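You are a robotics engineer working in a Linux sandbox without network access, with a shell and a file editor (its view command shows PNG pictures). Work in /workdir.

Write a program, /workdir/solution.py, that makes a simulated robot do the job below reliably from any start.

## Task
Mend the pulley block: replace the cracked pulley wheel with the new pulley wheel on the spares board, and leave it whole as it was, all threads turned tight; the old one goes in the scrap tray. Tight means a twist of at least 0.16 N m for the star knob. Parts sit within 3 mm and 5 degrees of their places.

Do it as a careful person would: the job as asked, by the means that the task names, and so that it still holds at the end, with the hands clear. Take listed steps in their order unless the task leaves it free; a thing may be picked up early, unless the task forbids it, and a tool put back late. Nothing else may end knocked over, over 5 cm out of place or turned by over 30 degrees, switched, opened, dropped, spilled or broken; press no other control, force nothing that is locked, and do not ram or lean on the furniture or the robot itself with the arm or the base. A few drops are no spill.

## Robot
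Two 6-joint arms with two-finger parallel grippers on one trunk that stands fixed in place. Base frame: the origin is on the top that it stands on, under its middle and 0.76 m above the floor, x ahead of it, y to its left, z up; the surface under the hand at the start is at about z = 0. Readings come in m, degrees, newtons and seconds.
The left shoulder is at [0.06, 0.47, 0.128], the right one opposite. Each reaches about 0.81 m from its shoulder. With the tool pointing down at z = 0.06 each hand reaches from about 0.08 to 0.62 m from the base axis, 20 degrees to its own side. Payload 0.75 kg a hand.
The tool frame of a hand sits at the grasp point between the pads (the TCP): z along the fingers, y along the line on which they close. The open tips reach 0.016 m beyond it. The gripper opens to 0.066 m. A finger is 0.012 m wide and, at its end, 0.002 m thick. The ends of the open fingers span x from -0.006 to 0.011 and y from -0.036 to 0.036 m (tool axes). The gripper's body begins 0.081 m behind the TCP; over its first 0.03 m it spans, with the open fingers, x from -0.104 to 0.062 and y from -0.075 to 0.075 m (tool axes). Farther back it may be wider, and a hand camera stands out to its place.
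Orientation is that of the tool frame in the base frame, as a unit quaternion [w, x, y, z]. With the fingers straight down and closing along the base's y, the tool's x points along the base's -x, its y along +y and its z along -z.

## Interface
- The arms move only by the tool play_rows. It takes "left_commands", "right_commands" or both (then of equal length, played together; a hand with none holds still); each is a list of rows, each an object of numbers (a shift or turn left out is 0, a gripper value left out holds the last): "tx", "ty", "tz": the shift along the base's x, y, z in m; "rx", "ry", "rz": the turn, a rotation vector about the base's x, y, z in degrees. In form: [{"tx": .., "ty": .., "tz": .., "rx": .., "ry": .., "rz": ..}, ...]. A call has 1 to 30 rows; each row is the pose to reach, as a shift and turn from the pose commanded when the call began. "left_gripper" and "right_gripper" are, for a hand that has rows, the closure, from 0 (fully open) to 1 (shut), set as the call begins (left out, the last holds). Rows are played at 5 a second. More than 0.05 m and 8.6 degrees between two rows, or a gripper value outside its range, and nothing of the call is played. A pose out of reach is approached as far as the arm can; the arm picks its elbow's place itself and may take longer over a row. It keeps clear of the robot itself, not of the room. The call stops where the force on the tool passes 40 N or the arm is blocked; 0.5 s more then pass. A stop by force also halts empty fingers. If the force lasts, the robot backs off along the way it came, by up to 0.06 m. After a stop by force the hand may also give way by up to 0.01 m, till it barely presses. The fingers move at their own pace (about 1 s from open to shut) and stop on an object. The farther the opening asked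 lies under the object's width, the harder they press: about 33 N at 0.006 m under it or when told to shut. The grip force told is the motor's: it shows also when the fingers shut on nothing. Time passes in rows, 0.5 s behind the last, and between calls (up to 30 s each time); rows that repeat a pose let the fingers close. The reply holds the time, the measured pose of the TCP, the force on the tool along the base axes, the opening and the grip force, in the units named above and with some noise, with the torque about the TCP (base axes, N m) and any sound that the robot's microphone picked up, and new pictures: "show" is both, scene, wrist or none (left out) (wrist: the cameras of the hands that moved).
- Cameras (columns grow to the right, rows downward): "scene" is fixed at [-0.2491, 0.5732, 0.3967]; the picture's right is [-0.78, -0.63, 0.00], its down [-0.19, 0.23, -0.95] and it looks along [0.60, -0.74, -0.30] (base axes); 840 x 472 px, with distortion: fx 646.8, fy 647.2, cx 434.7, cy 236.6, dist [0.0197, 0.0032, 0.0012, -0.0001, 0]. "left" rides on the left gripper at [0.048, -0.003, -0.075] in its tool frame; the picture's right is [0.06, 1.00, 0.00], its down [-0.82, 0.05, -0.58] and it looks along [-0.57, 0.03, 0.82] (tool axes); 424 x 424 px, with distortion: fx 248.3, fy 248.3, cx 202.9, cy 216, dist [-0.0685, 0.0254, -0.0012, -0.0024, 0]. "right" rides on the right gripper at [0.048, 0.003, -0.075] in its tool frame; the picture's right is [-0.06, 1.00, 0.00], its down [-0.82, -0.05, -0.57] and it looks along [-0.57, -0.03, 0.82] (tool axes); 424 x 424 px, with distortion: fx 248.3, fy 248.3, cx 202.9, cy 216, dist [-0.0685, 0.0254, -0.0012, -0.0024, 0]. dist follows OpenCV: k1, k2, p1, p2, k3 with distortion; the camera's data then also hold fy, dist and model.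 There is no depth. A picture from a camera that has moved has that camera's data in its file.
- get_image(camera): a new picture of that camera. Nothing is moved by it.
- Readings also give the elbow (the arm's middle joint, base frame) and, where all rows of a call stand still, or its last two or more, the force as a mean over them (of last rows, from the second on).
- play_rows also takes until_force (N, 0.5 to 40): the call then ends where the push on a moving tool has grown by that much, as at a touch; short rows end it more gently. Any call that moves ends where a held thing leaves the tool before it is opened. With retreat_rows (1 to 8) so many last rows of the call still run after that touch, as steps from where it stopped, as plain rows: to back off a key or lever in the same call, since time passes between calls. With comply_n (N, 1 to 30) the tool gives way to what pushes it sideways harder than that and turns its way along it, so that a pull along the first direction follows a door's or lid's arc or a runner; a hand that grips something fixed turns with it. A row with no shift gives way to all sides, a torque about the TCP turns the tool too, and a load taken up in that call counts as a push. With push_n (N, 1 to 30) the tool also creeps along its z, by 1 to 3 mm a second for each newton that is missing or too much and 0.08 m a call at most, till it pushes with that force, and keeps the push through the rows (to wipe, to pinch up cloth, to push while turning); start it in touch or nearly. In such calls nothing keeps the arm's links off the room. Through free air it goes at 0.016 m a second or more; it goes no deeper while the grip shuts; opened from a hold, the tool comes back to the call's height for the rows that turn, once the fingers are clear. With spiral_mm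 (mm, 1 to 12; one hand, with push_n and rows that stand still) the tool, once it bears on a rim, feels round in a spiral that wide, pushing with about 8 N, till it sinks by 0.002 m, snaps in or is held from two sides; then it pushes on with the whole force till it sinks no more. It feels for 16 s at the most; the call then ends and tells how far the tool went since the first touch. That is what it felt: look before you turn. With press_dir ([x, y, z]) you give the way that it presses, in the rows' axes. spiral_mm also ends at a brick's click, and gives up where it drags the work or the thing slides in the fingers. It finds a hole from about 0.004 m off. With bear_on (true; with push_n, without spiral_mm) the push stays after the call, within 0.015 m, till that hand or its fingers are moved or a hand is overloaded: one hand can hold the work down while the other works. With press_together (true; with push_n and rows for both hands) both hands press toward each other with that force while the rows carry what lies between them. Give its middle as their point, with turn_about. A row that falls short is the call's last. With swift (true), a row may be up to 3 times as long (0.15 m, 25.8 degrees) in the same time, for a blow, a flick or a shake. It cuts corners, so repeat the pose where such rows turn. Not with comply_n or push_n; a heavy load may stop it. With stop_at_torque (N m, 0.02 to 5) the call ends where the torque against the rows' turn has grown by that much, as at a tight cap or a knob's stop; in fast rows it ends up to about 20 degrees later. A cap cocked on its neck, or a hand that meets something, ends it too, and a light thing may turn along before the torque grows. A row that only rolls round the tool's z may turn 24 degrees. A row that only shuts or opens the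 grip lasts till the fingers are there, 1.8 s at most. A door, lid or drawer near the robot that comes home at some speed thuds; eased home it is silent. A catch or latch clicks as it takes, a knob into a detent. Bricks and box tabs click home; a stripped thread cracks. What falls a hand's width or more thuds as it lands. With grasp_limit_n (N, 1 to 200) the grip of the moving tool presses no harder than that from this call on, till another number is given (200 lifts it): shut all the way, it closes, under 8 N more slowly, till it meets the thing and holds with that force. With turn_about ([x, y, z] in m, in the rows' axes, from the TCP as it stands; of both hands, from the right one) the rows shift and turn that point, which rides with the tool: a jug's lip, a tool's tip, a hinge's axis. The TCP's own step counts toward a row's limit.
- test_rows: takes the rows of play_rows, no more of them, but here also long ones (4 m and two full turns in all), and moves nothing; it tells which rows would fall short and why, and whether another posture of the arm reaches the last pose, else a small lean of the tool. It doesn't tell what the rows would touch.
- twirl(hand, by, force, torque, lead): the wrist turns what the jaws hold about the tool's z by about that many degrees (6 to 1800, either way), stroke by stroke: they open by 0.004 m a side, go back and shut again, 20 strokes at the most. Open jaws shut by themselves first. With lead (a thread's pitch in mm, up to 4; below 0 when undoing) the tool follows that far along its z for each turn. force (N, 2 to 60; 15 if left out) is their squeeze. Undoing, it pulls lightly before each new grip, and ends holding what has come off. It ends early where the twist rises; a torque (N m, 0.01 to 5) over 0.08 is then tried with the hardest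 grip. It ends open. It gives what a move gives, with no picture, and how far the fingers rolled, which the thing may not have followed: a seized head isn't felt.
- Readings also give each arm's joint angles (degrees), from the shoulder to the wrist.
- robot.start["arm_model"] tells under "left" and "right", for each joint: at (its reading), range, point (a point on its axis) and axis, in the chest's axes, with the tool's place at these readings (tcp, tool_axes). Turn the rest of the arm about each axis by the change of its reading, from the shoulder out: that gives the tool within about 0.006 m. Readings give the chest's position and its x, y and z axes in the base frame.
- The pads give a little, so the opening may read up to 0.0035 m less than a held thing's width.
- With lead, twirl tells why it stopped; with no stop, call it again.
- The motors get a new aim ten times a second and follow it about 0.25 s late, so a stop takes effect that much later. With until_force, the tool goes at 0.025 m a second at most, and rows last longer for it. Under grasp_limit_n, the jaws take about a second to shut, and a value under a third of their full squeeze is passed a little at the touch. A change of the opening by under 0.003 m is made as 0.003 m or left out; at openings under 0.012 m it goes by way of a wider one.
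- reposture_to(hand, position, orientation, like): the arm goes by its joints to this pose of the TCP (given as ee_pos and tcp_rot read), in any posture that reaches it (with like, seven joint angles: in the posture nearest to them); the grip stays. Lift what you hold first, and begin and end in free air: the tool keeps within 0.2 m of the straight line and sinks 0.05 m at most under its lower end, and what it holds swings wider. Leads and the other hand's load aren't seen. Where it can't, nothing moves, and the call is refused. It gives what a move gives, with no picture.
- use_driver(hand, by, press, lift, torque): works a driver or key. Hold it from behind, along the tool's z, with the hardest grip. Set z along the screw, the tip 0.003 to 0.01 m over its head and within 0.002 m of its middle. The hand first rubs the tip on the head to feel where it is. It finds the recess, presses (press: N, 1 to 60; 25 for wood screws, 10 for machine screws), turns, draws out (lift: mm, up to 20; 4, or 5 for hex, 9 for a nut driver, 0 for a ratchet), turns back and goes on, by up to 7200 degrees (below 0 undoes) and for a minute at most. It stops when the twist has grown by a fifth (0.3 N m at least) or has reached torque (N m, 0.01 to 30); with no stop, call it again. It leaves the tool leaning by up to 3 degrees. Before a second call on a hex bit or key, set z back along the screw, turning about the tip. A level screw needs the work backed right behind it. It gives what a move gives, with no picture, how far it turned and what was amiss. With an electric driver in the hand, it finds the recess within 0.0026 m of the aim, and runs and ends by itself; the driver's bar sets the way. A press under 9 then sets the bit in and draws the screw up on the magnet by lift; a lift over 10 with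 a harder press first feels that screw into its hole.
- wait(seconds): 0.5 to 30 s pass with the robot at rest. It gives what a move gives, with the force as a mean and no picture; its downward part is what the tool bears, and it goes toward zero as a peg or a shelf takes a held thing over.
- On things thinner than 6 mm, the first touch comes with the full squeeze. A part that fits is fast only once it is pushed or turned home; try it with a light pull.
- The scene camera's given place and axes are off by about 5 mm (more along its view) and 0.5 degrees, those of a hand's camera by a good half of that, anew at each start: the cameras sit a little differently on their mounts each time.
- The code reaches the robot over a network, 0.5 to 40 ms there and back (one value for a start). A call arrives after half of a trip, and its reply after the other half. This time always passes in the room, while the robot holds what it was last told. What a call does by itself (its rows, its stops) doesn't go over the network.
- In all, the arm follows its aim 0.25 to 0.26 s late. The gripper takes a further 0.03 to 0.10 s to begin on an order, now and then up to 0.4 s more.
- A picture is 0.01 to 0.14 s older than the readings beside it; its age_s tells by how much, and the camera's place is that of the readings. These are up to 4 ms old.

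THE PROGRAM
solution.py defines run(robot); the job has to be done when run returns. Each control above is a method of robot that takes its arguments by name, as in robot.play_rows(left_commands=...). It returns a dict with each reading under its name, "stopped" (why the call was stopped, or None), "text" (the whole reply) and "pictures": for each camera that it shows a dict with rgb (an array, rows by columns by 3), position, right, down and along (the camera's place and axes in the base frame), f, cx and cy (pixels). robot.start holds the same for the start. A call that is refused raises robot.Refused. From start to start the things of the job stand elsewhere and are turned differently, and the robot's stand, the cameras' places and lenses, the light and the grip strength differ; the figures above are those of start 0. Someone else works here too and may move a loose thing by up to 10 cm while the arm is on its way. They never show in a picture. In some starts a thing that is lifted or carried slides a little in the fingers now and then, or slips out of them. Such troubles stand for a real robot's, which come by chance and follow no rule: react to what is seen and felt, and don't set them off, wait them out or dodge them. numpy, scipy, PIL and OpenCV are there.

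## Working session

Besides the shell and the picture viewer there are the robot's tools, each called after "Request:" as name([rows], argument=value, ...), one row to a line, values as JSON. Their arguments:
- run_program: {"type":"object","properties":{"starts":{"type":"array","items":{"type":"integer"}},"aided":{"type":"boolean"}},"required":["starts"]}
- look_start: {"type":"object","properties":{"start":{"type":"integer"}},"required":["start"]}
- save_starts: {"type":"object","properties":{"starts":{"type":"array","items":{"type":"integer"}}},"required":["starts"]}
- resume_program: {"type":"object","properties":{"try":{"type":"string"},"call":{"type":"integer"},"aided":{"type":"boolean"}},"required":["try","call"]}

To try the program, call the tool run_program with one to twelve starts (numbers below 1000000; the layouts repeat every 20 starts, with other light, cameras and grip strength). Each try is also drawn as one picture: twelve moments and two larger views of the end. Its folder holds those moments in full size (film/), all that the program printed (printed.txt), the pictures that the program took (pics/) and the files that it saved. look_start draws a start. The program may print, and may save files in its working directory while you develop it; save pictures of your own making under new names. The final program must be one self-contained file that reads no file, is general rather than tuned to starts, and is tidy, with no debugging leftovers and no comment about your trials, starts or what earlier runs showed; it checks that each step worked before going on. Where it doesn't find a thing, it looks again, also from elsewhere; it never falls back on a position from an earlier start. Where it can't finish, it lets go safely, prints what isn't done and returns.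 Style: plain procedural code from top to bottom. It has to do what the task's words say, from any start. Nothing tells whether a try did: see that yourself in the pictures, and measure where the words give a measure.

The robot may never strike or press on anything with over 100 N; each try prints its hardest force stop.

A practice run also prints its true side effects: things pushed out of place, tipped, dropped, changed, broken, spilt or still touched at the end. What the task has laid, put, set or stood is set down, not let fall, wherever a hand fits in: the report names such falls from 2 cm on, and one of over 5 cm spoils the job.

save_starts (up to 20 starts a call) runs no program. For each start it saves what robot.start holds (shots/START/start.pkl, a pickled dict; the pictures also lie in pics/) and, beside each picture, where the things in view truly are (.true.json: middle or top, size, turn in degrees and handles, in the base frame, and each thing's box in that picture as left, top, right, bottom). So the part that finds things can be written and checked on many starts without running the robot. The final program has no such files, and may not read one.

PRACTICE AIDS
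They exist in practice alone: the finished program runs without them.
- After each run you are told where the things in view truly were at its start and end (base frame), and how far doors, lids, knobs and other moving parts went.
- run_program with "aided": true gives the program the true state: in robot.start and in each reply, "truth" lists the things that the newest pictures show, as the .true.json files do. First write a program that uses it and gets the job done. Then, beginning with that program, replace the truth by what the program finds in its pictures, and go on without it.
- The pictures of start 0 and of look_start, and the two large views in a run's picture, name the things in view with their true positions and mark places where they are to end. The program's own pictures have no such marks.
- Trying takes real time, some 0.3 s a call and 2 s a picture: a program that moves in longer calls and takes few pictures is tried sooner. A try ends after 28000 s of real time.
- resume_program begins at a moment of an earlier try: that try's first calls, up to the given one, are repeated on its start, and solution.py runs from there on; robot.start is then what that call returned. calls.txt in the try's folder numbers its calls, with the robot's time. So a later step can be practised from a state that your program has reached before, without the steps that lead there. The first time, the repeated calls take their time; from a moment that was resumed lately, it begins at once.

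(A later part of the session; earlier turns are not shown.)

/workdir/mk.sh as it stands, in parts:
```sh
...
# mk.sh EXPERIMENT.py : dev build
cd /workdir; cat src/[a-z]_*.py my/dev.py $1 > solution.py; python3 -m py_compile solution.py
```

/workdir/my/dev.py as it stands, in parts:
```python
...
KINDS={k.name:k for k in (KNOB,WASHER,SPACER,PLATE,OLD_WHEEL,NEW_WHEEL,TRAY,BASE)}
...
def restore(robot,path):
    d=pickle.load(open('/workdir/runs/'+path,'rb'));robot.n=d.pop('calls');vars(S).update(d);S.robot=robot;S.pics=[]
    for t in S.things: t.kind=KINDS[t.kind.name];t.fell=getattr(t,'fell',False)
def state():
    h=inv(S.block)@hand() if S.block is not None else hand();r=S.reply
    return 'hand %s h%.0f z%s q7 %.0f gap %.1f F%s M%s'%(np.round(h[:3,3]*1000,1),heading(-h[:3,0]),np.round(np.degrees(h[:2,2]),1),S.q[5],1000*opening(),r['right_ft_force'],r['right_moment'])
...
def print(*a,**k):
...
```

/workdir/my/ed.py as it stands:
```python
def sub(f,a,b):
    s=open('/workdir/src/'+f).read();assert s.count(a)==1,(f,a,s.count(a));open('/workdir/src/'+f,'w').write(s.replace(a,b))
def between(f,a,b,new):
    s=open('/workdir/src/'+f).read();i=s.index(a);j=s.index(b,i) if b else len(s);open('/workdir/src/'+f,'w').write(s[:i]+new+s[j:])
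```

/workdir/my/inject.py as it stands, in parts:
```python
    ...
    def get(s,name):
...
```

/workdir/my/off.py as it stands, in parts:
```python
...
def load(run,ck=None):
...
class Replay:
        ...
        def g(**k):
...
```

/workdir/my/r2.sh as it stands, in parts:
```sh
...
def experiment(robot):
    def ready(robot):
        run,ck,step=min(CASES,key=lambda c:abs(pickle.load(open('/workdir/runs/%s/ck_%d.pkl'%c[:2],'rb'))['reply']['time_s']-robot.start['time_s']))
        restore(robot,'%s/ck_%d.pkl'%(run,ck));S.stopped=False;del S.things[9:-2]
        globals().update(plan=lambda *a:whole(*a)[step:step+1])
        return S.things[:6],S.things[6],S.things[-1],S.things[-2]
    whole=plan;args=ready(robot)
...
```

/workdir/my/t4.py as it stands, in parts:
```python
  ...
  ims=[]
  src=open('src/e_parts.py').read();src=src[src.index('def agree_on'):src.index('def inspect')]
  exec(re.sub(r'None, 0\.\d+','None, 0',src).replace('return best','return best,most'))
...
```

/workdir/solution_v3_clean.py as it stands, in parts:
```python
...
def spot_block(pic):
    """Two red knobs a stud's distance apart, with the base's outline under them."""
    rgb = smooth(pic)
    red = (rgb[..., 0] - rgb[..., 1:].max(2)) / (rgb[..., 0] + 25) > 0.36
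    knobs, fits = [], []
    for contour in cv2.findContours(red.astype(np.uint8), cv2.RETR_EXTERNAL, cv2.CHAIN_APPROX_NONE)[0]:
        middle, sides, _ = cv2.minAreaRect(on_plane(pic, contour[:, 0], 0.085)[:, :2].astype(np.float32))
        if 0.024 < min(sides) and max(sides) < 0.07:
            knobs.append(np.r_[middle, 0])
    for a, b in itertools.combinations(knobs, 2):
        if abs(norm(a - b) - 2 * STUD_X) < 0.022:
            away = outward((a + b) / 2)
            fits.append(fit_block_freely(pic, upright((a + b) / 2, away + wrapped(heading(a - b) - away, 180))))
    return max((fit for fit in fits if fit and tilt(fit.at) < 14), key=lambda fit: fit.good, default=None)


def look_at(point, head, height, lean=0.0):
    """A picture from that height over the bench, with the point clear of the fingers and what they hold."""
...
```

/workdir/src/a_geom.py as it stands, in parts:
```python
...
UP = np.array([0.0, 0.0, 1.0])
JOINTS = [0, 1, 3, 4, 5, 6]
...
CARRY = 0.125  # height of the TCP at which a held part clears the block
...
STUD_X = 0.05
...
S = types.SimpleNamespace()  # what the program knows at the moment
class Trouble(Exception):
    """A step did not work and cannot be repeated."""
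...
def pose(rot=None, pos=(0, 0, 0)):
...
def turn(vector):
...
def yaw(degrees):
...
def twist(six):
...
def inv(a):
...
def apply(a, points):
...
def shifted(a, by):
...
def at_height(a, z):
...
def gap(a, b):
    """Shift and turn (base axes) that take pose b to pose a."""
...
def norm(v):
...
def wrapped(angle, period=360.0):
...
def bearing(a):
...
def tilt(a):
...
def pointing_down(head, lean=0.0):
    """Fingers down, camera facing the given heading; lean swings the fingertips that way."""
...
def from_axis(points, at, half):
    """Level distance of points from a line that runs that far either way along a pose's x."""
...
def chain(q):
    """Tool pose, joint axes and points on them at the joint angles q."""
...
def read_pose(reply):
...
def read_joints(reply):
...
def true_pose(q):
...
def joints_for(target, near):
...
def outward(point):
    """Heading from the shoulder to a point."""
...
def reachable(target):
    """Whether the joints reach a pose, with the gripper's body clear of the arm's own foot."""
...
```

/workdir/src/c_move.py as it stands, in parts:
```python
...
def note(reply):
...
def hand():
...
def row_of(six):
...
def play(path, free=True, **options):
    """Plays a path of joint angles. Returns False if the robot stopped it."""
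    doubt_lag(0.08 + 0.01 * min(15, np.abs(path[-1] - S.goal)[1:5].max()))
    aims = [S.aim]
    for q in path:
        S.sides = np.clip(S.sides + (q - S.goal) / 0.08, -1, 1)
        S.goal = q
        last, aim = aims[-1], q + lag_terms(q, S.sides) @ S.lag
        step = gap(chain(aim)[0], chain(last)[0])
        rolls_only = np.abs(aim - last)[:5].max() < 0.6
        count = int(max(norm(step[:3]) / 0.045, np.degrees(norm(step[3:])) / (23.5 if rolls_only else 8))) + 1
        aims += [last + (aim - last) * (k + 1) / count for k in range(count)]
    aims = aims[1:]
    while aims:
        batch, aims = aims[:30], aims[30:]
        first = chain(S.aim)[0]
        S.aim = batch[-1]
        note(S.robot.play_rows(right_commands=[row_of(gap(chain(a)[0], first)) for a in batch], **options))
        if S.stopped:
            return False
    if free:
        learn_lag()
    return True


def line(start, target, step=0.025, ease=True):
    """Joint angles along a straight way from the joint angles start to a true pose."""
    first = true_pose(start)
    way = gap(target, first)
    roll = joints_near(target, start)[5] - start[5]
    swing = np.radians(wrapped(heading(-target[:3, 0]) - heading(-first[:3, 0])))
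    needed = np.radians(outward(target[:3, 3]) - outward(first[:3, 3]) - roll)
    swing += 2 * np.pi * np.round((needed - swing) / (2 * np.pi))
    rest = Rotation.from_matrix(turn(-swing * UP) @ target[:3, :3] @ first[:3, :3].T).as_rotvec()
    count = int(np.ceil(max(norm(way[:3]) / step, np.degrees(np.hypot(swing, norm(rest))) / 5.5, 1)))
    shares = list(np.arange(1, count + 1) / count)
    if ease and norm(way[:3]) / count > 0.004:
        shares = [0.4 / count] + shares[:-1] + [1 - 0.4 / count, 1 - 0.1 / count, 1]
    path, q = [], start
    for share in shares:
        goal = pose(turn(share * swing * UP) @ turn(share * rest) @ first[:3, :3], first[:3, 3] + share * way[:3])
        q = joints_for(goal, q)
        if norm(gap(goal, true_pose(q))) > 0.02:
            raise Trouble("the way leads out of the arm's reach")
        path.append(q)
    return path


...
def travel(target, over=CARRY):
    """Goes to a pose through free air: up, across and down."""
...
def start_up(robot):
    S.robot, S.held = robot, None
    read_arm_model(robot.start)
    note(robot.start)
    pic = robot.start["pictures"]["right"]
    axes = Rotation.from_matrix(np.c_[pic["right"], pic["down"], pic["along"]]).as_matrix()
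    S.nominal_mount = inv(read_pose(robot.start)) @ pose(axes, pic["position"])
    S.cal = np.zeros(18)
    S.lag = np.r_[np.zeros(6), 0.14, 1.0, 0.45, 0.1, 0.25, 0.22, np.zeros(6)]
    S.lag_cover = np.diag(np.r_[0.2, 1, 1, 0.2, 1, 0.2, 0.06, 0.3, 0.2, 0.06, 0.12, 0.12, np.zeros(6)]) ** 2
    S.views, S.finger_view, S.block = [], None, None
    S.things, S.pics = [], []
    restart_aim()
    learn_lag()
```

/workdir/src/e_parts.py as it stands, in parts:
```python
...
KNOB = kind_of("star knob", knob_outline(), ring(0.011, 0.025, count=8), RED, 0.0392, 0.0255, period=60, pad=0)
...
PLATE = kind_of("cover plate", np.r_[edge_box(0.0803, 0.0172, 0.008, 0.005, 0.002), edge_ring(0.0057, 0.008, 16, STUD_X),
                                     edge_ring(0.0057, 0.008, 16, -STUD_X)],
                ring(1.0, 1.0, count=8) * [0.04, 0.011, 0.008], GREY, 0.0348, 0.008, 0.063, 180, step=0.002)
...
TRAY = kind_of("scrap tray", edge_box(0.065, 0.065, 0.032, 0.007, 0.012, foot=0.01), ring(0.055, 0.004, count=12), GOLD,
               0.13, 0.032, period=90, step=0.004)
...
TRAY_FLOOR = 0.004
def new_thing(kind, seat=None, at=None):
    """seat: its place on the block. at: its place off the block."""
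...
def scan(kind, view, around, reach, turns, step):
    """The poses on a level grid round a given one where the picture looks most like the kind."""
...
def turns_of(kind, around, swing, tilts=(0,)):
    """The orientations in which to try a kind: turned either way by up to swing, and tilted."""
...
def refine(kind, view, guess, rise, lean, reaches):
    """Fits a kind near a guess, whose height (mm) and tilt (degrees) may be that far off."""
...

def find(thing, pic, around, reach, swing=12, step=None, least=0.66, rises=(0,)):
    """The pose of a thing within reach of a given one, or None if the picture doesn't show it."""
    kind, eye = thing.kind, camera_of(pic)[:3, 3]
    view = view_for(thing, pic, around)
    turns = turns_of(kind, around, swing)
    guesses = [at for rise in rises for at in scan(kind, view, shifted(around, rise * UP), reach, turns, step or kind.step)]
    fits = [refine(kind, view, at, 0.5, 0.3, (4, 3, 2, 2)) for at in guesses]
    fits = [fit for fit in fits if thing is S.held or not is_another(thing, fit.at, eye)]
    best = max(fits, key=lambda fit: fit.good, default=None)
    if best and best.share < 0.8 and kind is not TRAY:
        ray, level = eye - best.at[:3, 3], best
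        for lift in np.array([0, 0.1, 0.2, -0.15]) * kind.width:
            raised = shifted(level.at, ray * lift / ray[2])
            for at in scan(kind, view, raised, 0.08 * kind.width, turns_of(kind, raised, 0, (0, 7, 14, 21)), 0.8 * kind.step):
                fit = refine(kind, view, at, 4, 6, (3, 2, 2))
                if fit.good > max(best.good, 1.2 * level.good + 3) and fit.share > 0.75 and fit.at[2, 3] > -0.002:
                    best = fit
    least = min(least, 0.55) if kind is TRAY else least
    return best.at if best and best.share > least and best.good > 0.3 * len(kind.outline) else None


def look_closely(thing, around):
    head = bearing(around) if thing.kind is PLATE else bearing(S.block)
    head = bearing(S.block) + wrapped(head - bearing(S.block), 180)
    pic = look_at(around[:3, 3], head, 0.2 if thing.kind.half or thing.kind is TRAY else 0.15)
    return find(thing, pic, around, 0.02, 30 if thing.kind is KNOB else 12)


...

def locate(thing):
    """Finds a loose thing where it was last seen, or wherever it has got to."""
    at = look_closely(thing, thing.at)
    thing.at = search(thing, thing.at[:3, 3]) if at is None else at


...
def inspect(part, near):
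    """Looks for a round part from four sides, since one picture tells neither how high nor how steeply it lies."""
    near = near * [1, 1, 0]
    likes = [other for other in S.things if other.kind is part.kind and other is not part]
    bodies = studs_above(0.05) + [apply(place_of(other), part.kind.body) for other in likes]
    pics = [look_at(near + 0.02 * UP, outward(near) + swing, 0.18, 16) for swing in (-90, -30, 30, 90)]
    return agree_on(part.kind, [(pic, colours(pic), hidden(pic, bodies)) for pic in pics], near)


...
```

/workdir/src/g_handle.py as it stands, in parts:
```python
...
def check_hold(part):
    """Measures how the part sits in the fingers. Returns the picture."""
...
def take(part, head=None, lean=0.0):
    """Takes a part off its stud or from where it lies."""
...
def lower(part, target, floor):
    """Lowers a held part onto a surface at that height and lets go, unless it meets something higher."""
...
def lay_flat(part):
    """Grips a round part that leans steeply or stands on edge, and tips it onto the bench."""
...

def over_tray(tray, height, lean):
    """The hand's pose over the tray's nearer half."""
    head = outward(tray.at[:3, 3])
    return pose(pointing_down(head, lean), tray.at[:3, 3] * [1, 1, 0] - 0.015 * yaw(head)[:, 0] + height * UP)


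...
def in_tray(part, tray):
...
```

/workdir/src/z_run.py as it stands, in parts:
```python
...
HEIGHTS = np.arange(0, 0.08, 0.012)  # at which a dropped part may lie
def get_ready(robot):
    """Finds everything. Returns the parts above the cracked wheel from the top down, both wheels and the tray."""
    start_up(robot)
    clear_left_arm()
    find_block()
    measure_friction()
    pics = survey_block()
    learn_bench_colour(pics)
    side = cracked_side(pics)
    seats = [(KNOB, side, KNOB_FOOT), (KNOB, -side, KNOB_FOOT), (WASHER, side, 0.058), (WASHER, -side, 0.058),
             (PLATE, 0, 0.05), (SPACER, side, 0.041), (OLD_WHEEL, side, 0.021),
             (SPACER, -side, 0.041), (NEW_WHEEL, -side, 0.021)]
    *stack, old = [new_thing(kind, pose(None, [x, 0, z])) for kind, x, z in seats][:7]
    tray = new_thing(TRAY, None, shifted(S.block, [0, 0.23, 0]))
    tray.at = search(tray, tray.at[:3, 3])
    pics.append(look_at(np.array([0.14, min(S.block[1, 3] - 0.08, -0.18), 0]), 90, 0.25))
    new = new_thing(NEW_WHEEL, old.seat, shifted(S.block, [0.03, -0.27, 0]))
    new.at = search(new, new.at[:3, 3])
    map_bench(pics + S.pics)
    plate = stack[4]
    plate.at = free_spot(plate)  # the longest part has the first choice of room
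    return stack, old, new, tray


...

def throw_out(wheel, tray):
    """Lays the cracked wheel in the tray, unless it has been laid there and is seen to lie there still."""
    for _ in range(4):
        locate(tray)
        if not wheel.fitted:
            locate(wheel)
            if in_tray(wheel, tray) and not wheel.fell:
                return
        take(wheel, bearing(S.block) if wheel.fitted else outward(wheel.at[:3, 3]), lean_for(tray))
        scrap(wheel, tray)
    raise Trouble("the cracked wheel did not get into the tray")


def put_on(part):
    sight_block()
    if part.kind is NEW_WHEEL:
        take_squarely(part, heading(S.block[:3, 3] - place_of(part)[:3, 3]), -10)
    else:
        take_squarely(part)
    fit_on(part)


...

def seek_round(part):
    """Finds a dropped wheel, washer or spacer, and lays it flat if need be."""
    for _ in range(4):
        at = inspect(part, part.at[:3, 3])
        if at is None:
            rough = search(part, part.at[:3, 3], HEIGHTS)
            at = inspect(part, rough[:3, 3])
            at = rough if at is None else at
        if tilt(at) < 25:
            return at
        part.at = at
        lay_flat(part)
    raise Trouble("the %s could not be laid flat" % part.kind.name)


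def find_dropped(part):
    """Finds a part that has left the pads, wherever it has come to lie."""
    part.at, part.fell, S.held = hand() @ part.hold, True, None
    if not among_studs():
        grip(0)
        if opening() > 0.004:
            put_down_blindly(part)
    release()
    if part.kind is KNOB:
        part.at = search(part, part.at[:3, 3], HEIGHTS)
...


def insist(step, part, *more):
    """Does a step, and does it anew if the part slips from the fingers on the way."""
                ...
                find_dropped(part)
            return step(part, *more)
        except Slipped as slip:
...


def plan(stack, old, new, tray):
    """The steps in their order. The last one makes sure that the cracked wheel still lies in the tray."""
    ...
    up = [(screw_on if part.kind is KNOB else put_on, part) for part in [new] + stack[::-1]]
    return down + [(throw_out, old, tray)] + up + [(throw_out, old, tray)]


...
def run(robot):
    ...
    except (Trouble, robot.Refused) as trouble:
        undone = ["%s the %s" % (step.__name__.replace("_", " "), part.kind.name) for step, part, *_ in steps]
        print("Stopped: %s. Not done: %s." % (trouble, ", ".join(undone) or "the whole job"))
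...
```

```bash
cd /workdir && cat my/show.py | head -30; grep -v '^ *$' runs/025_start4/printed.txt | sed 's/^ *//' | awk '$1>=443' | cut -c1-170 | head -24; echo; grep -v '^ *$' runs/025_start9/printed.txt | sed 's/^ *//' | grep -E 'INJ|inspect|> throw|scrap\(|lower|STOPPED|TEXT' | cut -c1-200 | tail -14; python3 - <<'E'
exec(open('my/off.py').read())
P,log=load('025_start9')
for n,name,k,r in log[-6:]:
    print(n,np.array(r['right_joint angles']),read_joints(r),r['right_ee_pos'],len(k.get('right_commands',[])),r['stopped'])
E
```

```text
import sys,pickle,cv2,numpy as np
# show.py RUN cols crop(x0,y0,x1,y1|full) scale call...
st,log=pickle.load(open('runs/'+sys.argv[1]+'/log.pkl','rb'))
cols=int(sys.argv[2]);c=[0,0,424,424] if sys.argv[3]=='full' else list(map(int,sys.argv[3].split(',')));sc=float(sys.argv[4])
P={n:r['pictures']['right']['rgb'] for n,_,_,r in log if 'right' in r.get('pictures',{})}
ns=[]
for a in sys.argv[5:]:
    if '-' in a: lo,hi=map(int,a.split('-'));ns+=[n for n in P if lo<=n<=hi]
    else: ns.append(min(P,key=lambda n:abs(n-int(a))))
ims=[]
for n in ns:
    im=cv2.resize(P[n][c[1]:c[3],c[0]:c[2],::-1],None,fx=sc,fy=sc,interpolation=cv2.INTER_CUBIC if sc>1 else cv2.INTER_AREA).copy();cv2.putText(im,str(n),(4,16),0,.55,(0,255,255),1);ims.append(im)
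while len(ims)%cols: ims.append(ims[0]*0)
cv2.imwrite('my/z.png',np.vstack([np.hstack(ims[i:i+cols]) for i in range(0,len(ims),cols)]))
INJECTED 277 spacer <[ 95.6  65.2 124.4] y180 t179.8> [([0.392, -0.136, 0.046], -102.0, 0), ([0.315, -0.116, 0.005], -102.0, 180)]
The spacer has slipped; looking for it.
INJECTED 326 cracked wheel <[100.2  85.6 123.2] y176 t170.2> [([0.33, -0.118, 0.017], -105.0, 16)]
The cracked wheel has slipped; looking for it.
INJECTED 356 cracked wheel <[133.6 105.7 125.6] y126 t169.9> [([0.329, -0.07, 0.015], -119.0, 10)]
The cracked wheel has slipped; looking for it.
INJECTED 385 cracked wheel <[218.4 149.3 124.1] y-172 t170.1> []
The cracked wheel has slipped; looking for it.
INJECTED 443 new wheel <[-261.2  -49.4  125.1] y-169 t170.4> []
The new wheel has slipped; looking for it.
443 > find_dropped(new wheel)
444 grip(0) -> None hand [-261.1  -49.7  125.5] h11 z[-9.6 -1.5] q7 -73 gap 0.0 F[0.8, 0.7, -6.8] M[0.01, -0.09, -0.01]
445 grip(0.0552) -> None hand [-260.9  -50.2  126.3] h11 z[-9.5 -1.8] q7 -73 gap 55.6 F[3.7, 0.8, -4.0] M[0.09, 0.0, -0.01]
446 release() -> None 75.2 75.4
455 inspect(new wheel, [ 0.37 -0.45  0.11]) -> <[ 370.9 -448.1    8.6] y0 t0.1> []
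455 > put_on(new wheel)
455 > sight_block()
457 track_block(pic, 8) -> True <[ 375.9 -176.6    0. ] y79 t0.0>
457 > take(new wheel, 88.95, -10)
457 > locate(new wheel)
459 find(new wheel, pic, <[ 370.9 -448.1    8.6] y0 t0.1>, 0.02, 12) -> None 39 0.36
459 > search(new wheel, [ 0.37 -0.45  0.01])
461 find(new wheel, pic, <[ 330.  -448.1    0. ] y0 t0.0>, 0.2, 180, 0.0024, 0.4, [..]) -> None 29 0.27
463 find(new wheel, pic, <[ 330.  -448.1    0. ] y0 t0.0>, 0.2, 180, 0.0024, 0.4, [..]) -> None 36 0.35

350 > throw_out(cracked wheel, scrap tray)
368 > scrap(cracked wheel, scrap tray)
370 TEXT heard: thud
INJECTED 371 cracked wheel <[  31.7 -138.1  126.4] y124 t160.4> [([0.307, 0.029, 0.01], -83.0, 0)]
382 inspect(cracked wheel, [0.31 0.05 0.1 ]) -> <[304.5  29.7  -0.3] y0 t0.9> true-est [ 2.4 -0.7  0.3] tilt 0
382 > throw_out(cracked wheel, scrap tray)
399 > scrap(cracked wheel, scrap tray)
INJECTED 402 cracked wheel <[  19.7 -116.7  121.1] y130 t160.3> [([0.289, 0.033, 0.01], -84.0, 0)]
413 inspect(cracked wheel, [0.31 0.03 0.1 ]) -> <[287.1  33.3  -0.3] y-0 t0.1> true-est [ 1.9 -0.3  0.3] tilt 0
413 > throw_out(cracked wheel, scrap tray)
431 > scrap(cracked wheel, scrap tray)
INJECTED 434 cracked wheel <[  59.7 -177.9  125.6] y107 t159.7> [([0.29, 0.126, 0.014], 68.0, 180)]
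445 inspect(cracked wheel, [0.31 0.1  0.1 ]) -> <[287.6 127.8   2.4] y-0 t0.0> true-est [ 2.4 -1.8  1.6] tilt 180
445 > throw_out(cracked wheel, scrap tray)
498 [ 51.    3.8   0.   96.9   0.6  91.6 -37. ] [ 51.03   3.79  96.87   0.58  91.68 -36.94] [0.2669, -0.2111, 0.1728] 13 None
499 [ 51.    3.8   0.   96.9   0.6  91.6 -37. ] [ 51.02   3.77  96.88   0.57  91.7  -36.95] [0.2669, -0.2112, 0.1729] 1 None
500 [ 75.   -9.4   0.  115.4  13.2  67.2 -18.1] [ 75.01  -9.43 115.33  13.19  67.23 -18.13] [0.1031, -0.1468, 0.1579] 13 None
501 [ 75.   -9.5   0.  115.4  13.2  67.2 -18.1] [ 75.01  -9.44 115.32  13.19  67.25 -18.12] [0.1031, -0.1468, 0.158] 1 None
502 [ 75.   -9.5   0.  115.4  13.2  67.2 -18.1] [ 75.    -9.54 115.42  13.25  67.09 -18.17] [0.103, -0.1468, 0.1581] 3 None
503 [ 75.1  -9.5   0.  115.4  13.2  67.1 -18. ] [ 75.07  -9.52 115.38  13.24  67.08 -18.01] [0.1027, -0.1465, 0.1582] 2 None
```

```bash
cd /workdir && python3 - <<'E'
import pickle,cv2,numpy as np
ims=[]
for run,ns in (('025_start4',(448,452,459,461)),('025_start17',(519,521,525,527)),('025_start9',(469,471,477,479))):
    st,log=pickle.load(open('runs/%s/log.pkl'%run,'rb'))
    P={n:r['pictures']['right']['rgb'] for n,_,_,r in log if 'right' in r.get('pictures',{})}
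    for n in ns:
        n=min(P,key=lambda k:abs(k-n));im=cv2.resize(P[n][...,::-1],(320,320),interpolation=cv2.INTER_AREA);cv2.putText(im,run[4:]+' %d'%n,(4,16),0,.5,(0,255,255),1);ims.append(im)
cv2.imwrite('my/z.png',np.vstack([np.hstack(ims[i:i+4]) for i in range(0,12,4)]))
E
grep -v '^ *$' runs/025_start9/printed.txt | sed 's/^ *//' | awk '$1>=445 && $1<466' | cut -c1-170 | head -30
```

```text
445 inspect(cracked wheel, [0.31 0.1  0.1 ]) -> <[287.6 127.8   2.4] y-0 t0.0> true-est [ 2.4 -1.8  1.6] tilt 180
445 > throw_out(cracked wheel, scrap tray)
445 > locate(scrap tray)
447 find(scrap tray, pic, <[319.8 128.1  -1.1] y-2 t0.7>, 0.02, 12) -> <[319.3 127.4  -1.4] y-2 t0.8> 85 0.99 true-est [ 2.6 -0.2  1.4] yaw -93.0 tilt 0
447 > locate(cracked wheel)
449 find(cracked wheel, pic, <[287.6 127.8   2.4] y-0 t0.0>, 0.02, 12) -> <[287.7 128.    2.4] y0 t0.0> 84 0.88 true-est [ 2.3 -2.   1.6] yaw 68.0 tilt 180
449 > take(cracked wheel, 69.16, 20)
449 > locate(cracked wheel)
451 find(cracked wheel, pic, <[287.7 128.    2.4] y0 t0.0>, 0.02, 12) -> <[287.6 128.    2.4] y0 t0.0> 87 0.91 true-est [ 2.4 -2.   1.6] yaw 68.0 tilt 180
451 choose_grasp(cracked wheel, 69.16, 20) -> [..] 69 20
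451 > drag_clear(cracked wheel)
452 grip(0) -> None hand [  77.8 -132.8  149.5] h-75 z[ 2.4 -9.6] q7 1 gap 0.0 F[0.3, 0.9, 2.5] M[-0.23, 0.21, 0.0]
454 creep(0.09427, 0.003) -> -0.001878 hand [  83.2 -189.2   92.4] h-75 z[  4.9 -18.8] q7 1 gap 0.0 F[11.6, 28.0, 2.6] M[-0.25, 0.03, -0.05]
455 creep(0.08523, 0.003) -> 0.0001517 hand [  83.3 -189.    85.4] h-75 z[  4.9 -19. ] q7 1 gap 0.0 F[8.5, 22.9, 1.2] M[-0.27, 0.06, -0.04]
456 creep(0.07619, 0.003) -> -0.002618 hand [  82.9 -188.    73.6] h-75 z[  4.9 -18.8] q7 1 gap 0.0 F[11.4, 26.2, 1.9] M[-0.27, 0.08, 0.0]
457 creep(0.06716, 0.003) -> -0.003676 hand [  83.5 -187.3   63.5] h-75 z[  5.  -18.7] q7 1 gap 0.0 F[4.3, 10.6, 0.7] M[-0.15, -0.05, -0.02]
458 creep(0.05812, 0.003) -> -0.002943 hand [  83.1 -186.7   55.2] h-75 z[  4.9 -18.8] q7 1 gap 0.0 F[2.7, 8.7, 3.0] M[-0.21, 0.16, -0.04]
459 creep(0.04908, 0.003) -> 0.001205 hand [  83.2 -188.    50.3] h-75 z[  5.  -19.2] q7 1 gap 0.0 F[0.1, -0.5, 3.0] M[-0.1, 0.09, -0.02]
460 creep(0.04005, 0.003) -> 0.003658 hand [  83.5 -189.3   43.7] h-75 z[  5.2 -19.5] q7 1 gap 0.0 F[5.0, 13.5, 11.2] M[-0.32, 0.14, 0.01]
461 creep(0.03605) -> 0.007764 hand [  83.4 -190.    43.8] h-75 z[  5.3 -19.9] q7 1 gap 0.0 F[4.8, 14.4, 13.2] M[-0.31, 0.16, 0.0]
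463 creep(0.05863, 0.004) -> -0.001804 hand [  55.7 -209.5   60.4] h-76 z[  5. -19.] q7 -2 gap 0.0 F[3.6, 7.4, 2.1] M[-0.19, 0.13, -0.04]
463 > locate(cracked wheel)
465 find(cracked wheel, pic, <[305.1 128.    0. ] y0 t0.0>, 0.02, 12) -> <[317.9 134.4   0.2] y0 t0.0> 64 0.83 true-est [ 2.1 -2.4  3.8] yaw 69.0 tilt 180
465 choose_grasp(cracked wheel, 69.16, 20) -> [..] 69 30
465 > try_to_take(cracked wheel, 69.16, 30)
```

View /workdir/my/z.png

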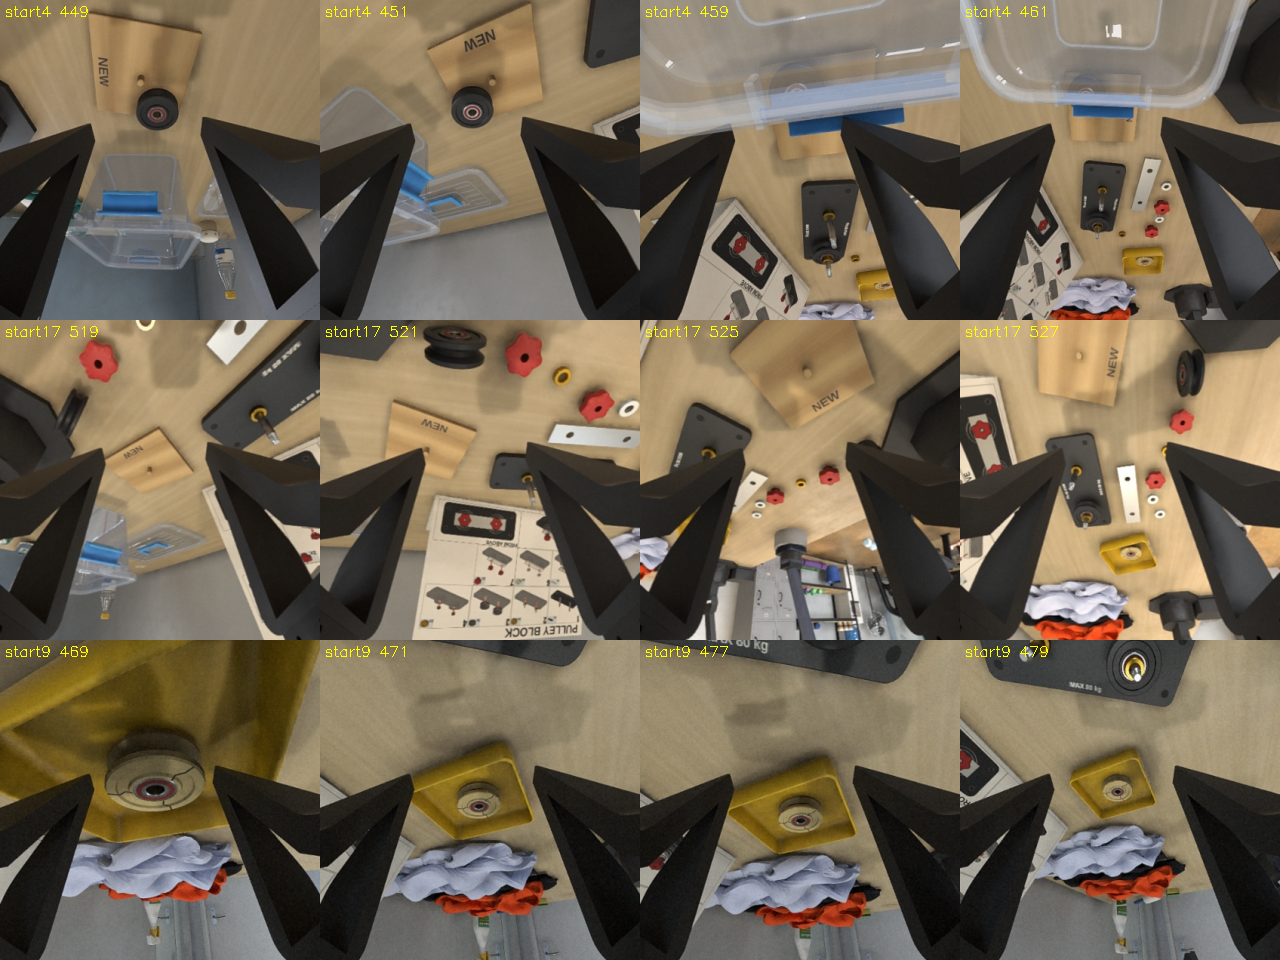

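```bash
cd /workdir && python3 - <<'E'
exec(open('my/off.py').read())
P,log=load('025_start9',445)
r=log[500][3];print(log[500][0]);S.held=None;S.q=read_joints(r);S.goal=S.q.copy();S.aim=S.q.copy();S.reply=r
class R:
    def play_rows(s,right_commands,**k):
        last=np.eye(4)
        for row in right_commands:
            p=twist(np.r_[row['tx'],row['ty'],row['tz'],np.radians([row['rx'],row['ry'],row['rz']])]);g=gap(p,last);last=p
            print('  %.3f %.1f'%(norm(g[:3]),np.degrees(norm(g[3:]))),end='')
        print();raise KeyError
S.robot=R()
_line=line
def line(a,b,*x,**k):
    p=_line(a,b,*x,**k);print(b[:3,3],np.array(p)[[0,len(p)//2,-1]]);return p
for pt in ([0.3,-0.3,0],[0.14,-0.3,0]):
    S.goal=S.q.copy();S.aim=S.q.copy()
    try: look_at(np.array(pt),90,0.25)
    except KeyError: pass
print(hand(),S.cal)
E
```

```text
501
[ 0.3  -0.32  0.25] [[ 73.74 -10.16 115.36  12.8   68.43 -19.07]
 [ 50.11 -16.52 110.75   5.52  85.75 -39.1 ]
 [ 31.85 -13.93 100.94  -0.78  93.67 -57.06]]
  0.017 2.1  0.014 0.8  0.024 1.3  0.024 1.4  0.024 1.5  0.023 1.5  0.023 1.5  0.023 1.5  0.023 1.5  0.023 2.6  0.023 1.3  0.023 1.3  0.014 0.8  0.007 0.4  0.002 0.1  0.000 0.0
[ 0.14 -0.32  0.25] [[ 74.66 -10.76 115.74  12.51  68.52 -18.02]
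 [ 67.89 -27.84 118.26   3.85  88.2  -20.98]
 [ 61.79 -35.39 117.14  -0.76  98.96 -27.12]]
  0.017 1.5  0.013 1.1  0.022 1.7  0.022 1.8  0.022 1.7  0.022 1.7  0.022 1.7  0.023 1.6  0.023 1.8  0.014 1.1  0.007 0.5  0.002 0.2  0.000 0.0
[[-0.02 -0.98 -0.18  0.1 ]
 [-0.98 -0.01  0.19 -0.15]
 [-0.19  0.18 -0.97  0.16]
 [ 0.    0.    0.    1.  ]] [-0.   -0.51  0.31  0.72 -0.5  -1.13  0.    0.07  0.18  2.47  3.51 -0.   -0.25 -5.38 -0.47 -0.12  0.14  0.08]
```

```bash
cd /workdir && python3 - <<'E'
exec(open('my/off.py').read())
P,log=load('025_start9',445)
cmd=None
for n,name,k,r in log[474:502]:
    rows=k.get('right_commands');p=read_pose(r)
    if cmd is None: cmd=p.copy()
    row=rows[-1]
    if row: cmd=pose(turn(np.radians([row['rx'],row['ry'],row['rz']]))@cmd[:3,:3],cmd[:3,3]+[row['tx'],row['ty'],row['tz']])
    if row or r['stopped']: print(n,len(rows),p[:3,3].round(3),(gap(cmd,p)*[1e3,1e3,1e3,57,57,57]).round(0),np.array(r['right_joint angles'])[JOINTS],r['right_ft_force'],[l for l in r['text'].split('\n') if l and not l.startswith(('left','right','chest','time','truth'))][:2])
E
```

```text
476 15 [0.27 0.01 0.1 ] [-5. -5. -6. -0.  0.  0.] [66.7 25.8 79.1 -0.6 60.9  2.1] [8.1, 15.0, -0.8] []
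478 9 [ 0.24 -0.05  0.21] [-4. -7. -6.  0.  1.  0.] [67.  10.2 81.3 -0.8 74.3  1.7] [0.2, 1.4, -5.8] []
480 9 [ 0.26 -0.01  0.1 ] [ -1.  -1. -23.  -1.   1.   0.] [67.  22.5 83.7 -0.6 60.5  1.3] [-4.8, -11.1, -0.9] []
482 9 [ 0.24 -0.05  0.2 ] [-5. -7. -7.  0.  0. -0.] [66.7 10.3 82.9 -0.5 73.9  0.9] [0.0, 1.3, -6.2] []
484 9 [ 0.26 -0.01  0.09] [ -1.  -2. -23.  -1.   1.  -0.] [67.  22.7 85.5 -0.5 60.3  1.2] [-4.4, -12.3, -0.9] []
486 9 [ 0.24 -0.06  0.19] [-2. -6. -7.  0.  0. -0.] [67.   9.7 86.  -0.5 72.8  1.5] [0.2, 1.6, -6.8] []
488 9 [ 0.25 -0.03  0.08] [ -2.  -0. -24.  -1.   1.   0.] [66.8 22.1 88.4 -0.7 59.3  1.4] [-4.0, -11.0, 1.3] []
490 9 [0.26 0.01 0.2 ] [ -5.  -4. -23.  -2.   1.   0.] [67.8 33.1 46.1 -0.7 98.7  0.7] [-7.5, -19.2, -8.5] []
492 9 [ 0.25 -0.03  0.06] [-1. -3. -9.  0.  0. -0.] [67.  24.7 89.  -0.6 59.1  1.3] [5.2, 13.7, -1.6] []
494 9 [ 0.28 -0.04  0.2 ] [ -3.  -4. -23.  -2.   1.  -0.] [ 62.9  34.6  45.2  -0.6 110.2   1.3] [-9.1, -18.9, -7.8] []
496 9 [ 0.25 -0.04  0.06] [ -7.  -2. -20.  -1.   1.   0.] [66.4 23.7 90.7 -0.5 58.9  1. ] [6.7, 8.7, 6.9] []
498 13 [ 0.27 -0.21  0.17] [ -3.  -7. -16.  -1.  -1.   0.] [ 51.    3.8  96.9   0.6  91.6 -37. ] [3.8, 5.9, -3.0] []
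500 13 [ 0.1  -0.15  0.16] [ -3.  -3. -20.  -1.  -0.   0.] [ 75.   -9.4 115.4  13.2  67.2 -18.1] [1.9, 5.8, 0.7] []
```

```bash
cd /workdir && python3 - <<'E'
exec(open('my/off.py').read())
P,log=load('025_start9',445)
st,_=pickle.load(open('runs/025_start9/log.pkl','rb'))
S.robot=Replay(st,log);S.robot.n=445;S.pics=[]
_play=play
def play(path,free=True,**k):
    r=_play(path,free,**k)
    if S.robot.n>461: print(S.robot.n,free,'goal',S.goal.round(1),'aim-goal',(S.aim-S.goal).round(1),'q-goal',(S.q-S.goal).round(1),'off',S.lag[12:].round(1),'mineig %.2g'%np.linalg.eigvalsh((S.lag_cover+S.lag_cover.T)/2).min(),'asym %.2g'%np.abs(S.lag_cover-S.lag_cover.T).max())
    if S.robot.n>485: raise SystemExit
    return r
throw_out(S.things[6],S.things[-2])
E
```

```text
462 False goal [65.2 59.1 33.3  0.4 68.3 -2.3] aim-goal [-0.1  0.1 -0.6  0.2  0.1 -0.2] q-goal [ 0.3 -0.9  0.1  0.3 -0.1 -0.1] off [ 4.1 -3.  -7.5 -0.1  0.7  0.1] mineig 0.0017 asym 2.1e-15
463 False goal [65.2 59.1 28.4  0.4 73.1 -2.2] aim-goal [-0.1 -0.  -0.3  0.2 -0.   0.1] q-goal [ 0.1 -0.2  0.   0.   0.1  0.2] off [ 4.1 -3.  -7.5 -0.1  0.7  0.1] mineig 0.0018 asym 2.1e-15
464 True goal [ 67.7  67.3  -8.5  -0.7 111.8   1.1] aim-goal [ 0.1 -1.6 -1.8  0.1  0.7  0.3] q-goal [  0.1 -19.9  39.7  -0.  -20.6   0.1] off [ 4.7 -3.5 -5.2 -0.   0.6  0.2] mineig 0.00045 asym 2.1e-15
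467 True goal [ 66.5  91.3 -32.8   0.6  92.1  -1.2] aim-goal [-0.1  1.1 -1.4  0.3  0.5 -0.1] q-goal [  0.  -44.2  89.9   0.2 -45.4  -0.6] off [ 5.2 -3.7 -9.9  0.2  0.8  0.2] mineig 0.00076 asym 1.6e-15
468 False goal [ 66.5  89.6 -31.7   0.6  92.7  -1.2] aim-goal [-0.1  0.  -2.   0.1  2.3  0.4] q-goal [ -0.  -42.4  88.8   0.  -43.5  -0.1] off [ 5.2 -3.7 -9.9  0.2  0.8  0.2] mineig 0.00099 asym 1.6e-15
470 True goal [ 66.9  86.6 -52.5  -0.7 126.6   1.1] aim-goal [-0.1  3.  -3.8  0.2  2.5  0.3] q-goal [ -0.  -61.8 130.9  -0.1 -65.9   0.9] off [ 4.4 -5.  -8.2  0.2  0.9  0.2] mineig 0.001 asym 1.5e-15
473 True goal [ 65.5  89.9 -29.7   3.6  90.7  -6.4] aim-goal [-0.1  4.2 -5.1  0.1  3.   0.2] q-goal [  0.  -41.8  87.    1.  -43.   -3. ] off [  5.1  -4.5 -10.6   0.1   0.9   0.2] mineig 0.00096 asym 1.4e-15
474 False goal [ 65.5  88.1 -28.5   3.6  91.3  -6.3] aim-goal [-0.1  2.4 -4.4 -0.6  4.2  0.9] q-goal [  0.  -40.2  85.2   0.3 -40.9  -1.9] off [  5.1  -4.5 -10.6   0.1   0.9   0.2] mineig 0.0012 asym 1.4e-15
476 True goal [ 66.9  86.  -50.8  -0.7 125.5   1.1] aim-goal [-0.1  5.5 -6.3  0.   4.4  0.3] q-goal [ -0.2 -60.2 129.9   0.1 -64.5   0.9] off [ 4.7 -5.3 -9.3  0.2  1.   0.2] mineig 0.0011 asym 1.4e-15
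478 True goal [ 66.9  73.6 -52.1  -0.7 139.2   1.1] aim-goal [-0.1  4.3 -6.9  0.1  5.9 -0.3] q-goal [  0.2 -63.5 133.5  -0.2 -65.    0.7] off [ 5.5 -6.3 -6.8  0.2  0.9  0.3] mineig 0.0012 asym 1.1e-15
480 True goal [ 66.9  86.9 -53.4  -0.7 127.1   1.1] aim-goal [-0.1  7.6 -7.4  0.2  5.6 -0.6] q-goal [  0.1 -64.4 137.2   0.1 -66.7   0.2] off [ 5.4 -6.1 -7.3  0.2  0.9  0.3] mineig 0.0012 asym 1e-15
482 True goal [ 66.9  73.6 -52.1  -0.7 139.2   1.1] aim-goal [-0.2  6.2 -9.   0.2  7.3 -0.7] q-goal [ -0.1 -63.2 135.    0.2 -65.2  -0.1] off [ 4.9 -6.2 -6.3  0.2  0.9  0.3] mineig 0.0012 asym 9.9e-16
484 True goal [ 66.9  86.8 -53.2  -0.7 127.    1.1] aim-goal [-0.   9.7 -9.7  0.2  7.4 -0.5] q-goal [  0.1 -64.1 138.5   0.3 -66.5   0.1] off [ 5.  -5.9 -7.2  0.2  0.9  0.2] mineig 0.0012 asym 9.4e-16
486 True goal [ 66.9  73.6 -52.1  -0.7 139.2   1.1] aim-goal [ -0.2   8.3 -11.3   0.2   9.   -0.5] q-goal [  0.1 -63.9 138.1   0.3 -66.3   0.3] off [ 5.2 -6.2 -6.5  0.2  0.9  0.3] mineig 0.0013 asym 9.2e-16
```

```bash
cd /workdir && python3 - <<'E'
exec(open('my/ed.py').read())
sub('c_move.py','''        first = chain(S.aim)[0]
        S.aim = batch[-1]
        note(S.robot.play_rows(right_commands=[row_of(gap(chain(a)[0], first)) for a in batch], **options))
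''','''        first = chain(S.aim)[0]
        reply = S.robot.play_rows(right_commands=[row_of(gap(chain(a)[0], first)) for a in batch], **options)
        S.aim = batch[-1]
        note(reply)
''')
sub('c_move.py','''def line(start''','''def within_reach(goal, near):
    """Joint angles for a pose on the way, drawn toward the shoulder where the elbow would straighten."""
    for pull in np.arange(0, 0.08, 0.003):
        nearer = shifted(goal, -pull * yaw(outward(goal[:3, 3]))[:, 0])
        q = joints_for(nearer, near)
        if q[2] > 20 and norm(gap(nearer, true_pose(q))) < 0.02:
            return q
    raise Trouble("the way leads out of the arm's reach")


def line(start''')
sub('c_move.py','''        q = joints_for(goal, q)
        if norm(gap(goal, true_pose(q))) > 0.02:
            raise Trouble("the way leads out of the arm's reach")
''','''        q = within_reach(goal, q)
''')
sub('c_move.py','''    S.things, S.pics = [], []''','''    S.things, S.pics, S.tray = [], [], None''')
sub('e_parts.py','''def find(thing, pic, around, reach, swing=12, step=None, least=0.66, rises=(0,)):''','''def find(thing, pic, around, reach, swing=12, step=None, least=0.66, rises=(0,), tilts=(0,)):''')
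sub('e_parts.py','''    turns = turns_of(kind, around, swing)
    guesses = [at for rise in rises for at in scan(kind, view, shifted(around, rise * UP), reach, turns, step or kind.step)]
    fits = [refine(kind, view, at, 0.5, 0.3, (4, 3, 2, 2)) for at in guesses]
''','''    fits = []
    for rise, lean in itertools.product(rises, tilts):
        turns = turns_of(kind, around, swing, (lean,))
        for at in scan(kind, view, shifted(around, rise * UP), reach, turns, step or kind.step):
            fits.append(refine(kind, view, at, 0.5, 10 if lean else 0.3, (4, 3, 2, 2)))
''')
between('e_parts.py','def look_closely','def locate','''def in_tray(at, within):
    return S.tray is not None and np.abs(apply(inv(S.tray.at), at[:3, 3])[:2]).max() < within


def look_closely(thing, around):
    if thing.kind is not TRAY and in_tray(around, 0.06) and tilt(around) < 3:
        around = at_height(around, TRAY_FLOOR)
    head = bearing(around) if thing.kind is PLATE else bearing(S.block)
    head = bearing(S.block) + wrapped(head - bearing(S.block), 180)
    pic = look_at(around[:3, 3], head, 0.2 if thing.kind.half or thing.kind is TRAY else 0.15)
    return find(thing, pic, around, 0.02, 30 if thing.kind is KNOB else 12)


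def search(thing, near, rises=(0, 0.01), rolled=False):
    """Seeks a thing from high up, first round a given point and then all over the bench.
    rises: the heights at which it may lie near that point. rolled: whether it may stand on edge."""
    spots = [(0.3, y) for y in (-0.6, -0.45, -0.3, -0.15, 0, 0.12)] + [(0.14, -0.3), (0.14, -0.15)]
    first = (min(near[0], 0.33), near[1])
    views = [(first, head, rises) for head in (90, 20, 150)]
    views += [(spot, 90, (0, 0.01)) for spot in sorted(spots, key=lambda spot: norm(np.subtract(spot, first)))]
    for spot, head, heights in views:
        around = pose(None, np.r_[spot, 0])
        S.pics.append(look_at(around[:3, 3], head, 0.25))
        tilts = (0, 90) if rolled else (0,)
        rough = find(thing, S.pics[-1], around, 0.2, 180, 1.6 * thing.kind.step, 0.4, heights, tilts)
        if rough is None or rough[0, 3] > 0.47:
            continue
        at = inspect(thing, rough[:3, 3]) if rolled else None
        at = look_closely(thing, rough) if at is None else at
        if at is not None:
            return at
    raise Trouble("the %s was not found" % thing.kind.name)


''')
sub('e_parts.py','''    pics = [look_at(near + 0.02 * UP, outward(near) + swing, 0.18, 16) for swing in (-90, -30, 30, 90)]
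''','''    height = 0.17 if part.kind.width < 0.03 and from_axis(near, S.block, STUD_X) < 0.13 else 0.23
    heads = np.linspace(max(-80, outward(near) - 110), 85, 4)
    pics = [look_at(near + 0.02 * UP, head, height, 14) for head in heads]
''')
sub('e_parts.py','''    """Looks for a round part from four sides, since one picture tells neither how high nor how steeply it lies."""''','''    """Looks for a round part from four sides, since one picture tells neither how high nor how steeply it lies.
    The hand stays on the robot's side of it, and high up unless a small part lies near the block."""''')
between('z_run.py','def seek_round','def find_dropped','''def seek_round(part):
    """Finds a dropped wheel, washer or spacer, and lays it flat if need be."""
    for _ in range(4):
        at = inspect(part, part.at[:3, 3])
        part.at = search(part, part.at[:3, 3], HEIGHTS, True) if at is None else at
        if tilt(part.at) < 25:
            return part.at
        lay_flat(part)
    raise Trouble("the %s could not be laid flat" % part.kind.name)


''')
between('g_handle.py','def over_tray',None,'''def over_tray(height, lean):
    """The hand's pose over the tray's nearer half."""
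    head = outward(S.tray.at[:3, 3])
    return pose(pointing_down(head, lean), S.tray.at[:3, 3] * [1, 1, 0] - 0.015 * yaw(head)[:, 0] + height * UP)


def lean_for_tray():
    return next((lean for lean in range(0, 45, 5) if reachable(over_tray(CARRY, lean))), 45)


def scrap(part):
    """Lays the held wheel in the tray."""
    for attempt in range(4):
        travel(over_tray(CARRY, lean_for_tray()))
        at = find(S.tray, check_hold(part), S.tray.at, 0.02)
        if at is not None:
            S.tray.at = at
        elif attempt % 2 == 0:
            locate(S.tray)
            continue
        target = over_tray(0.03, lean_for_tray())
        target = shifted(target, (target[:3, 3] - (target @ part.hold)[:3, 3]) * [1, 1, 0])
        if lower(part, target, TRAY_FLOOR):
            part.at = pose(None, part.at[:3, 3] * [1, 1, 0] + TRAY_FLOOR * UP)
            return
    raise Trouble("the cracked wheel could not be set down in the tray")
''')
sub('z_run.py','''Returns the parts above the cracked wheel from the top down, both wheels and the tray."""''','''Returns the parts above the cracked wheel from the top down, and both wheels."""''')
sub('z_run.py','''    tray = new_thing(TRAY, None, shifted(S.block, [0, 0.23, 0]))
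    tray.at = search(tray, tray.at[:3, 3])
''','''    S.tray = new_thing(TRAY, None, shifted(S.block, [0, 0.23, 0]))
    S.tray.at = search(S.tray, S.tray.at[:3, 3])
''')
sub('z_run.py','return stack, old, new, tray','return stack, old, new')
between('z_run.py','def throw_out','def put_on','''def throw_out(wheel):
    """Lays the cracked wheel in the tray, unless it has been laid there and is seen to lie there still."""
    for _ in range(4):
        locate(S.tray)
        if not wheel.fitted:
            locate(wheel)
            if in_tray(wheel.at, 0.045) and not wheel.fell:
                return
        take(wheel, bearing(S.block) if wheel.fitted else outward(wheel.at[:3, 3]), lean_for_tray())
        scrap(wheel)
    raise Trouble("the cracked wheel did not get into the tray")


''')
sub('z_run.py','def plan(stack, old, new, tray):','def plan(stack, old, new):')
sub('z_run.py','down + [(throw_out, old, tray)] + up + [(throw_out, old, tray)]','down + [(throw_out, old)] + up + [(throw_out, old)]')
sub('z_run.py','def insist(step, part, *more):','def insist(step, part):')
sub('z_run.py','return step(part, *more)','return step(part)')
sub('z_run.py','for step, part, *_ in steps]','for step, part in steps]')
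s=open('my/dev.py').read()
s=s.replace("t.fell=getattr(t,'fell',False)\n","t.fell=getattr(t,'fell',False)\n    S.tray=S.things[-2]\n");open('my/dev.py','w').write(s)
s=open('my/off.py').read()
s=s.replace("t.kind=KINDS[t.kind.name]\n","t.kind=KINDS[t.kind.name]\n    S.tray=S.things[-2]\n");open('my/off.py','w').write(s)
for f in ('my/r2.sh','my/r.sh'):
    s=open(f).read();print(f,s.count('S.things[-2]'));s=s.replace('S.things[-1],S.things[-2]','S.things[-1]');open(f,'w').write(s)
E
cat my/r.sh; ./mk.sh my/full.py && echo built
```

```text
my/r2.sh 1
my/r.sh 1
#!/bin/sh
# r.sh RUN CALL STEP [extra.py] : dev build that resumes the job at a checkpoint
cd /workdir; cat > my/res.py <<F
def experiment(robot):
    def ready(robot):
        restore(robot,'$1/ck_$2.pkl');S.stopped=False
        return S.things[:6],S.things[6],S.things[-1]
    whole=plan
    globals().update(get_ready=ready,plan=lambda *a:whole(*a)[$3])
    real_run(robot)
F
./mk.sh "$4 my/res.py"
built
```

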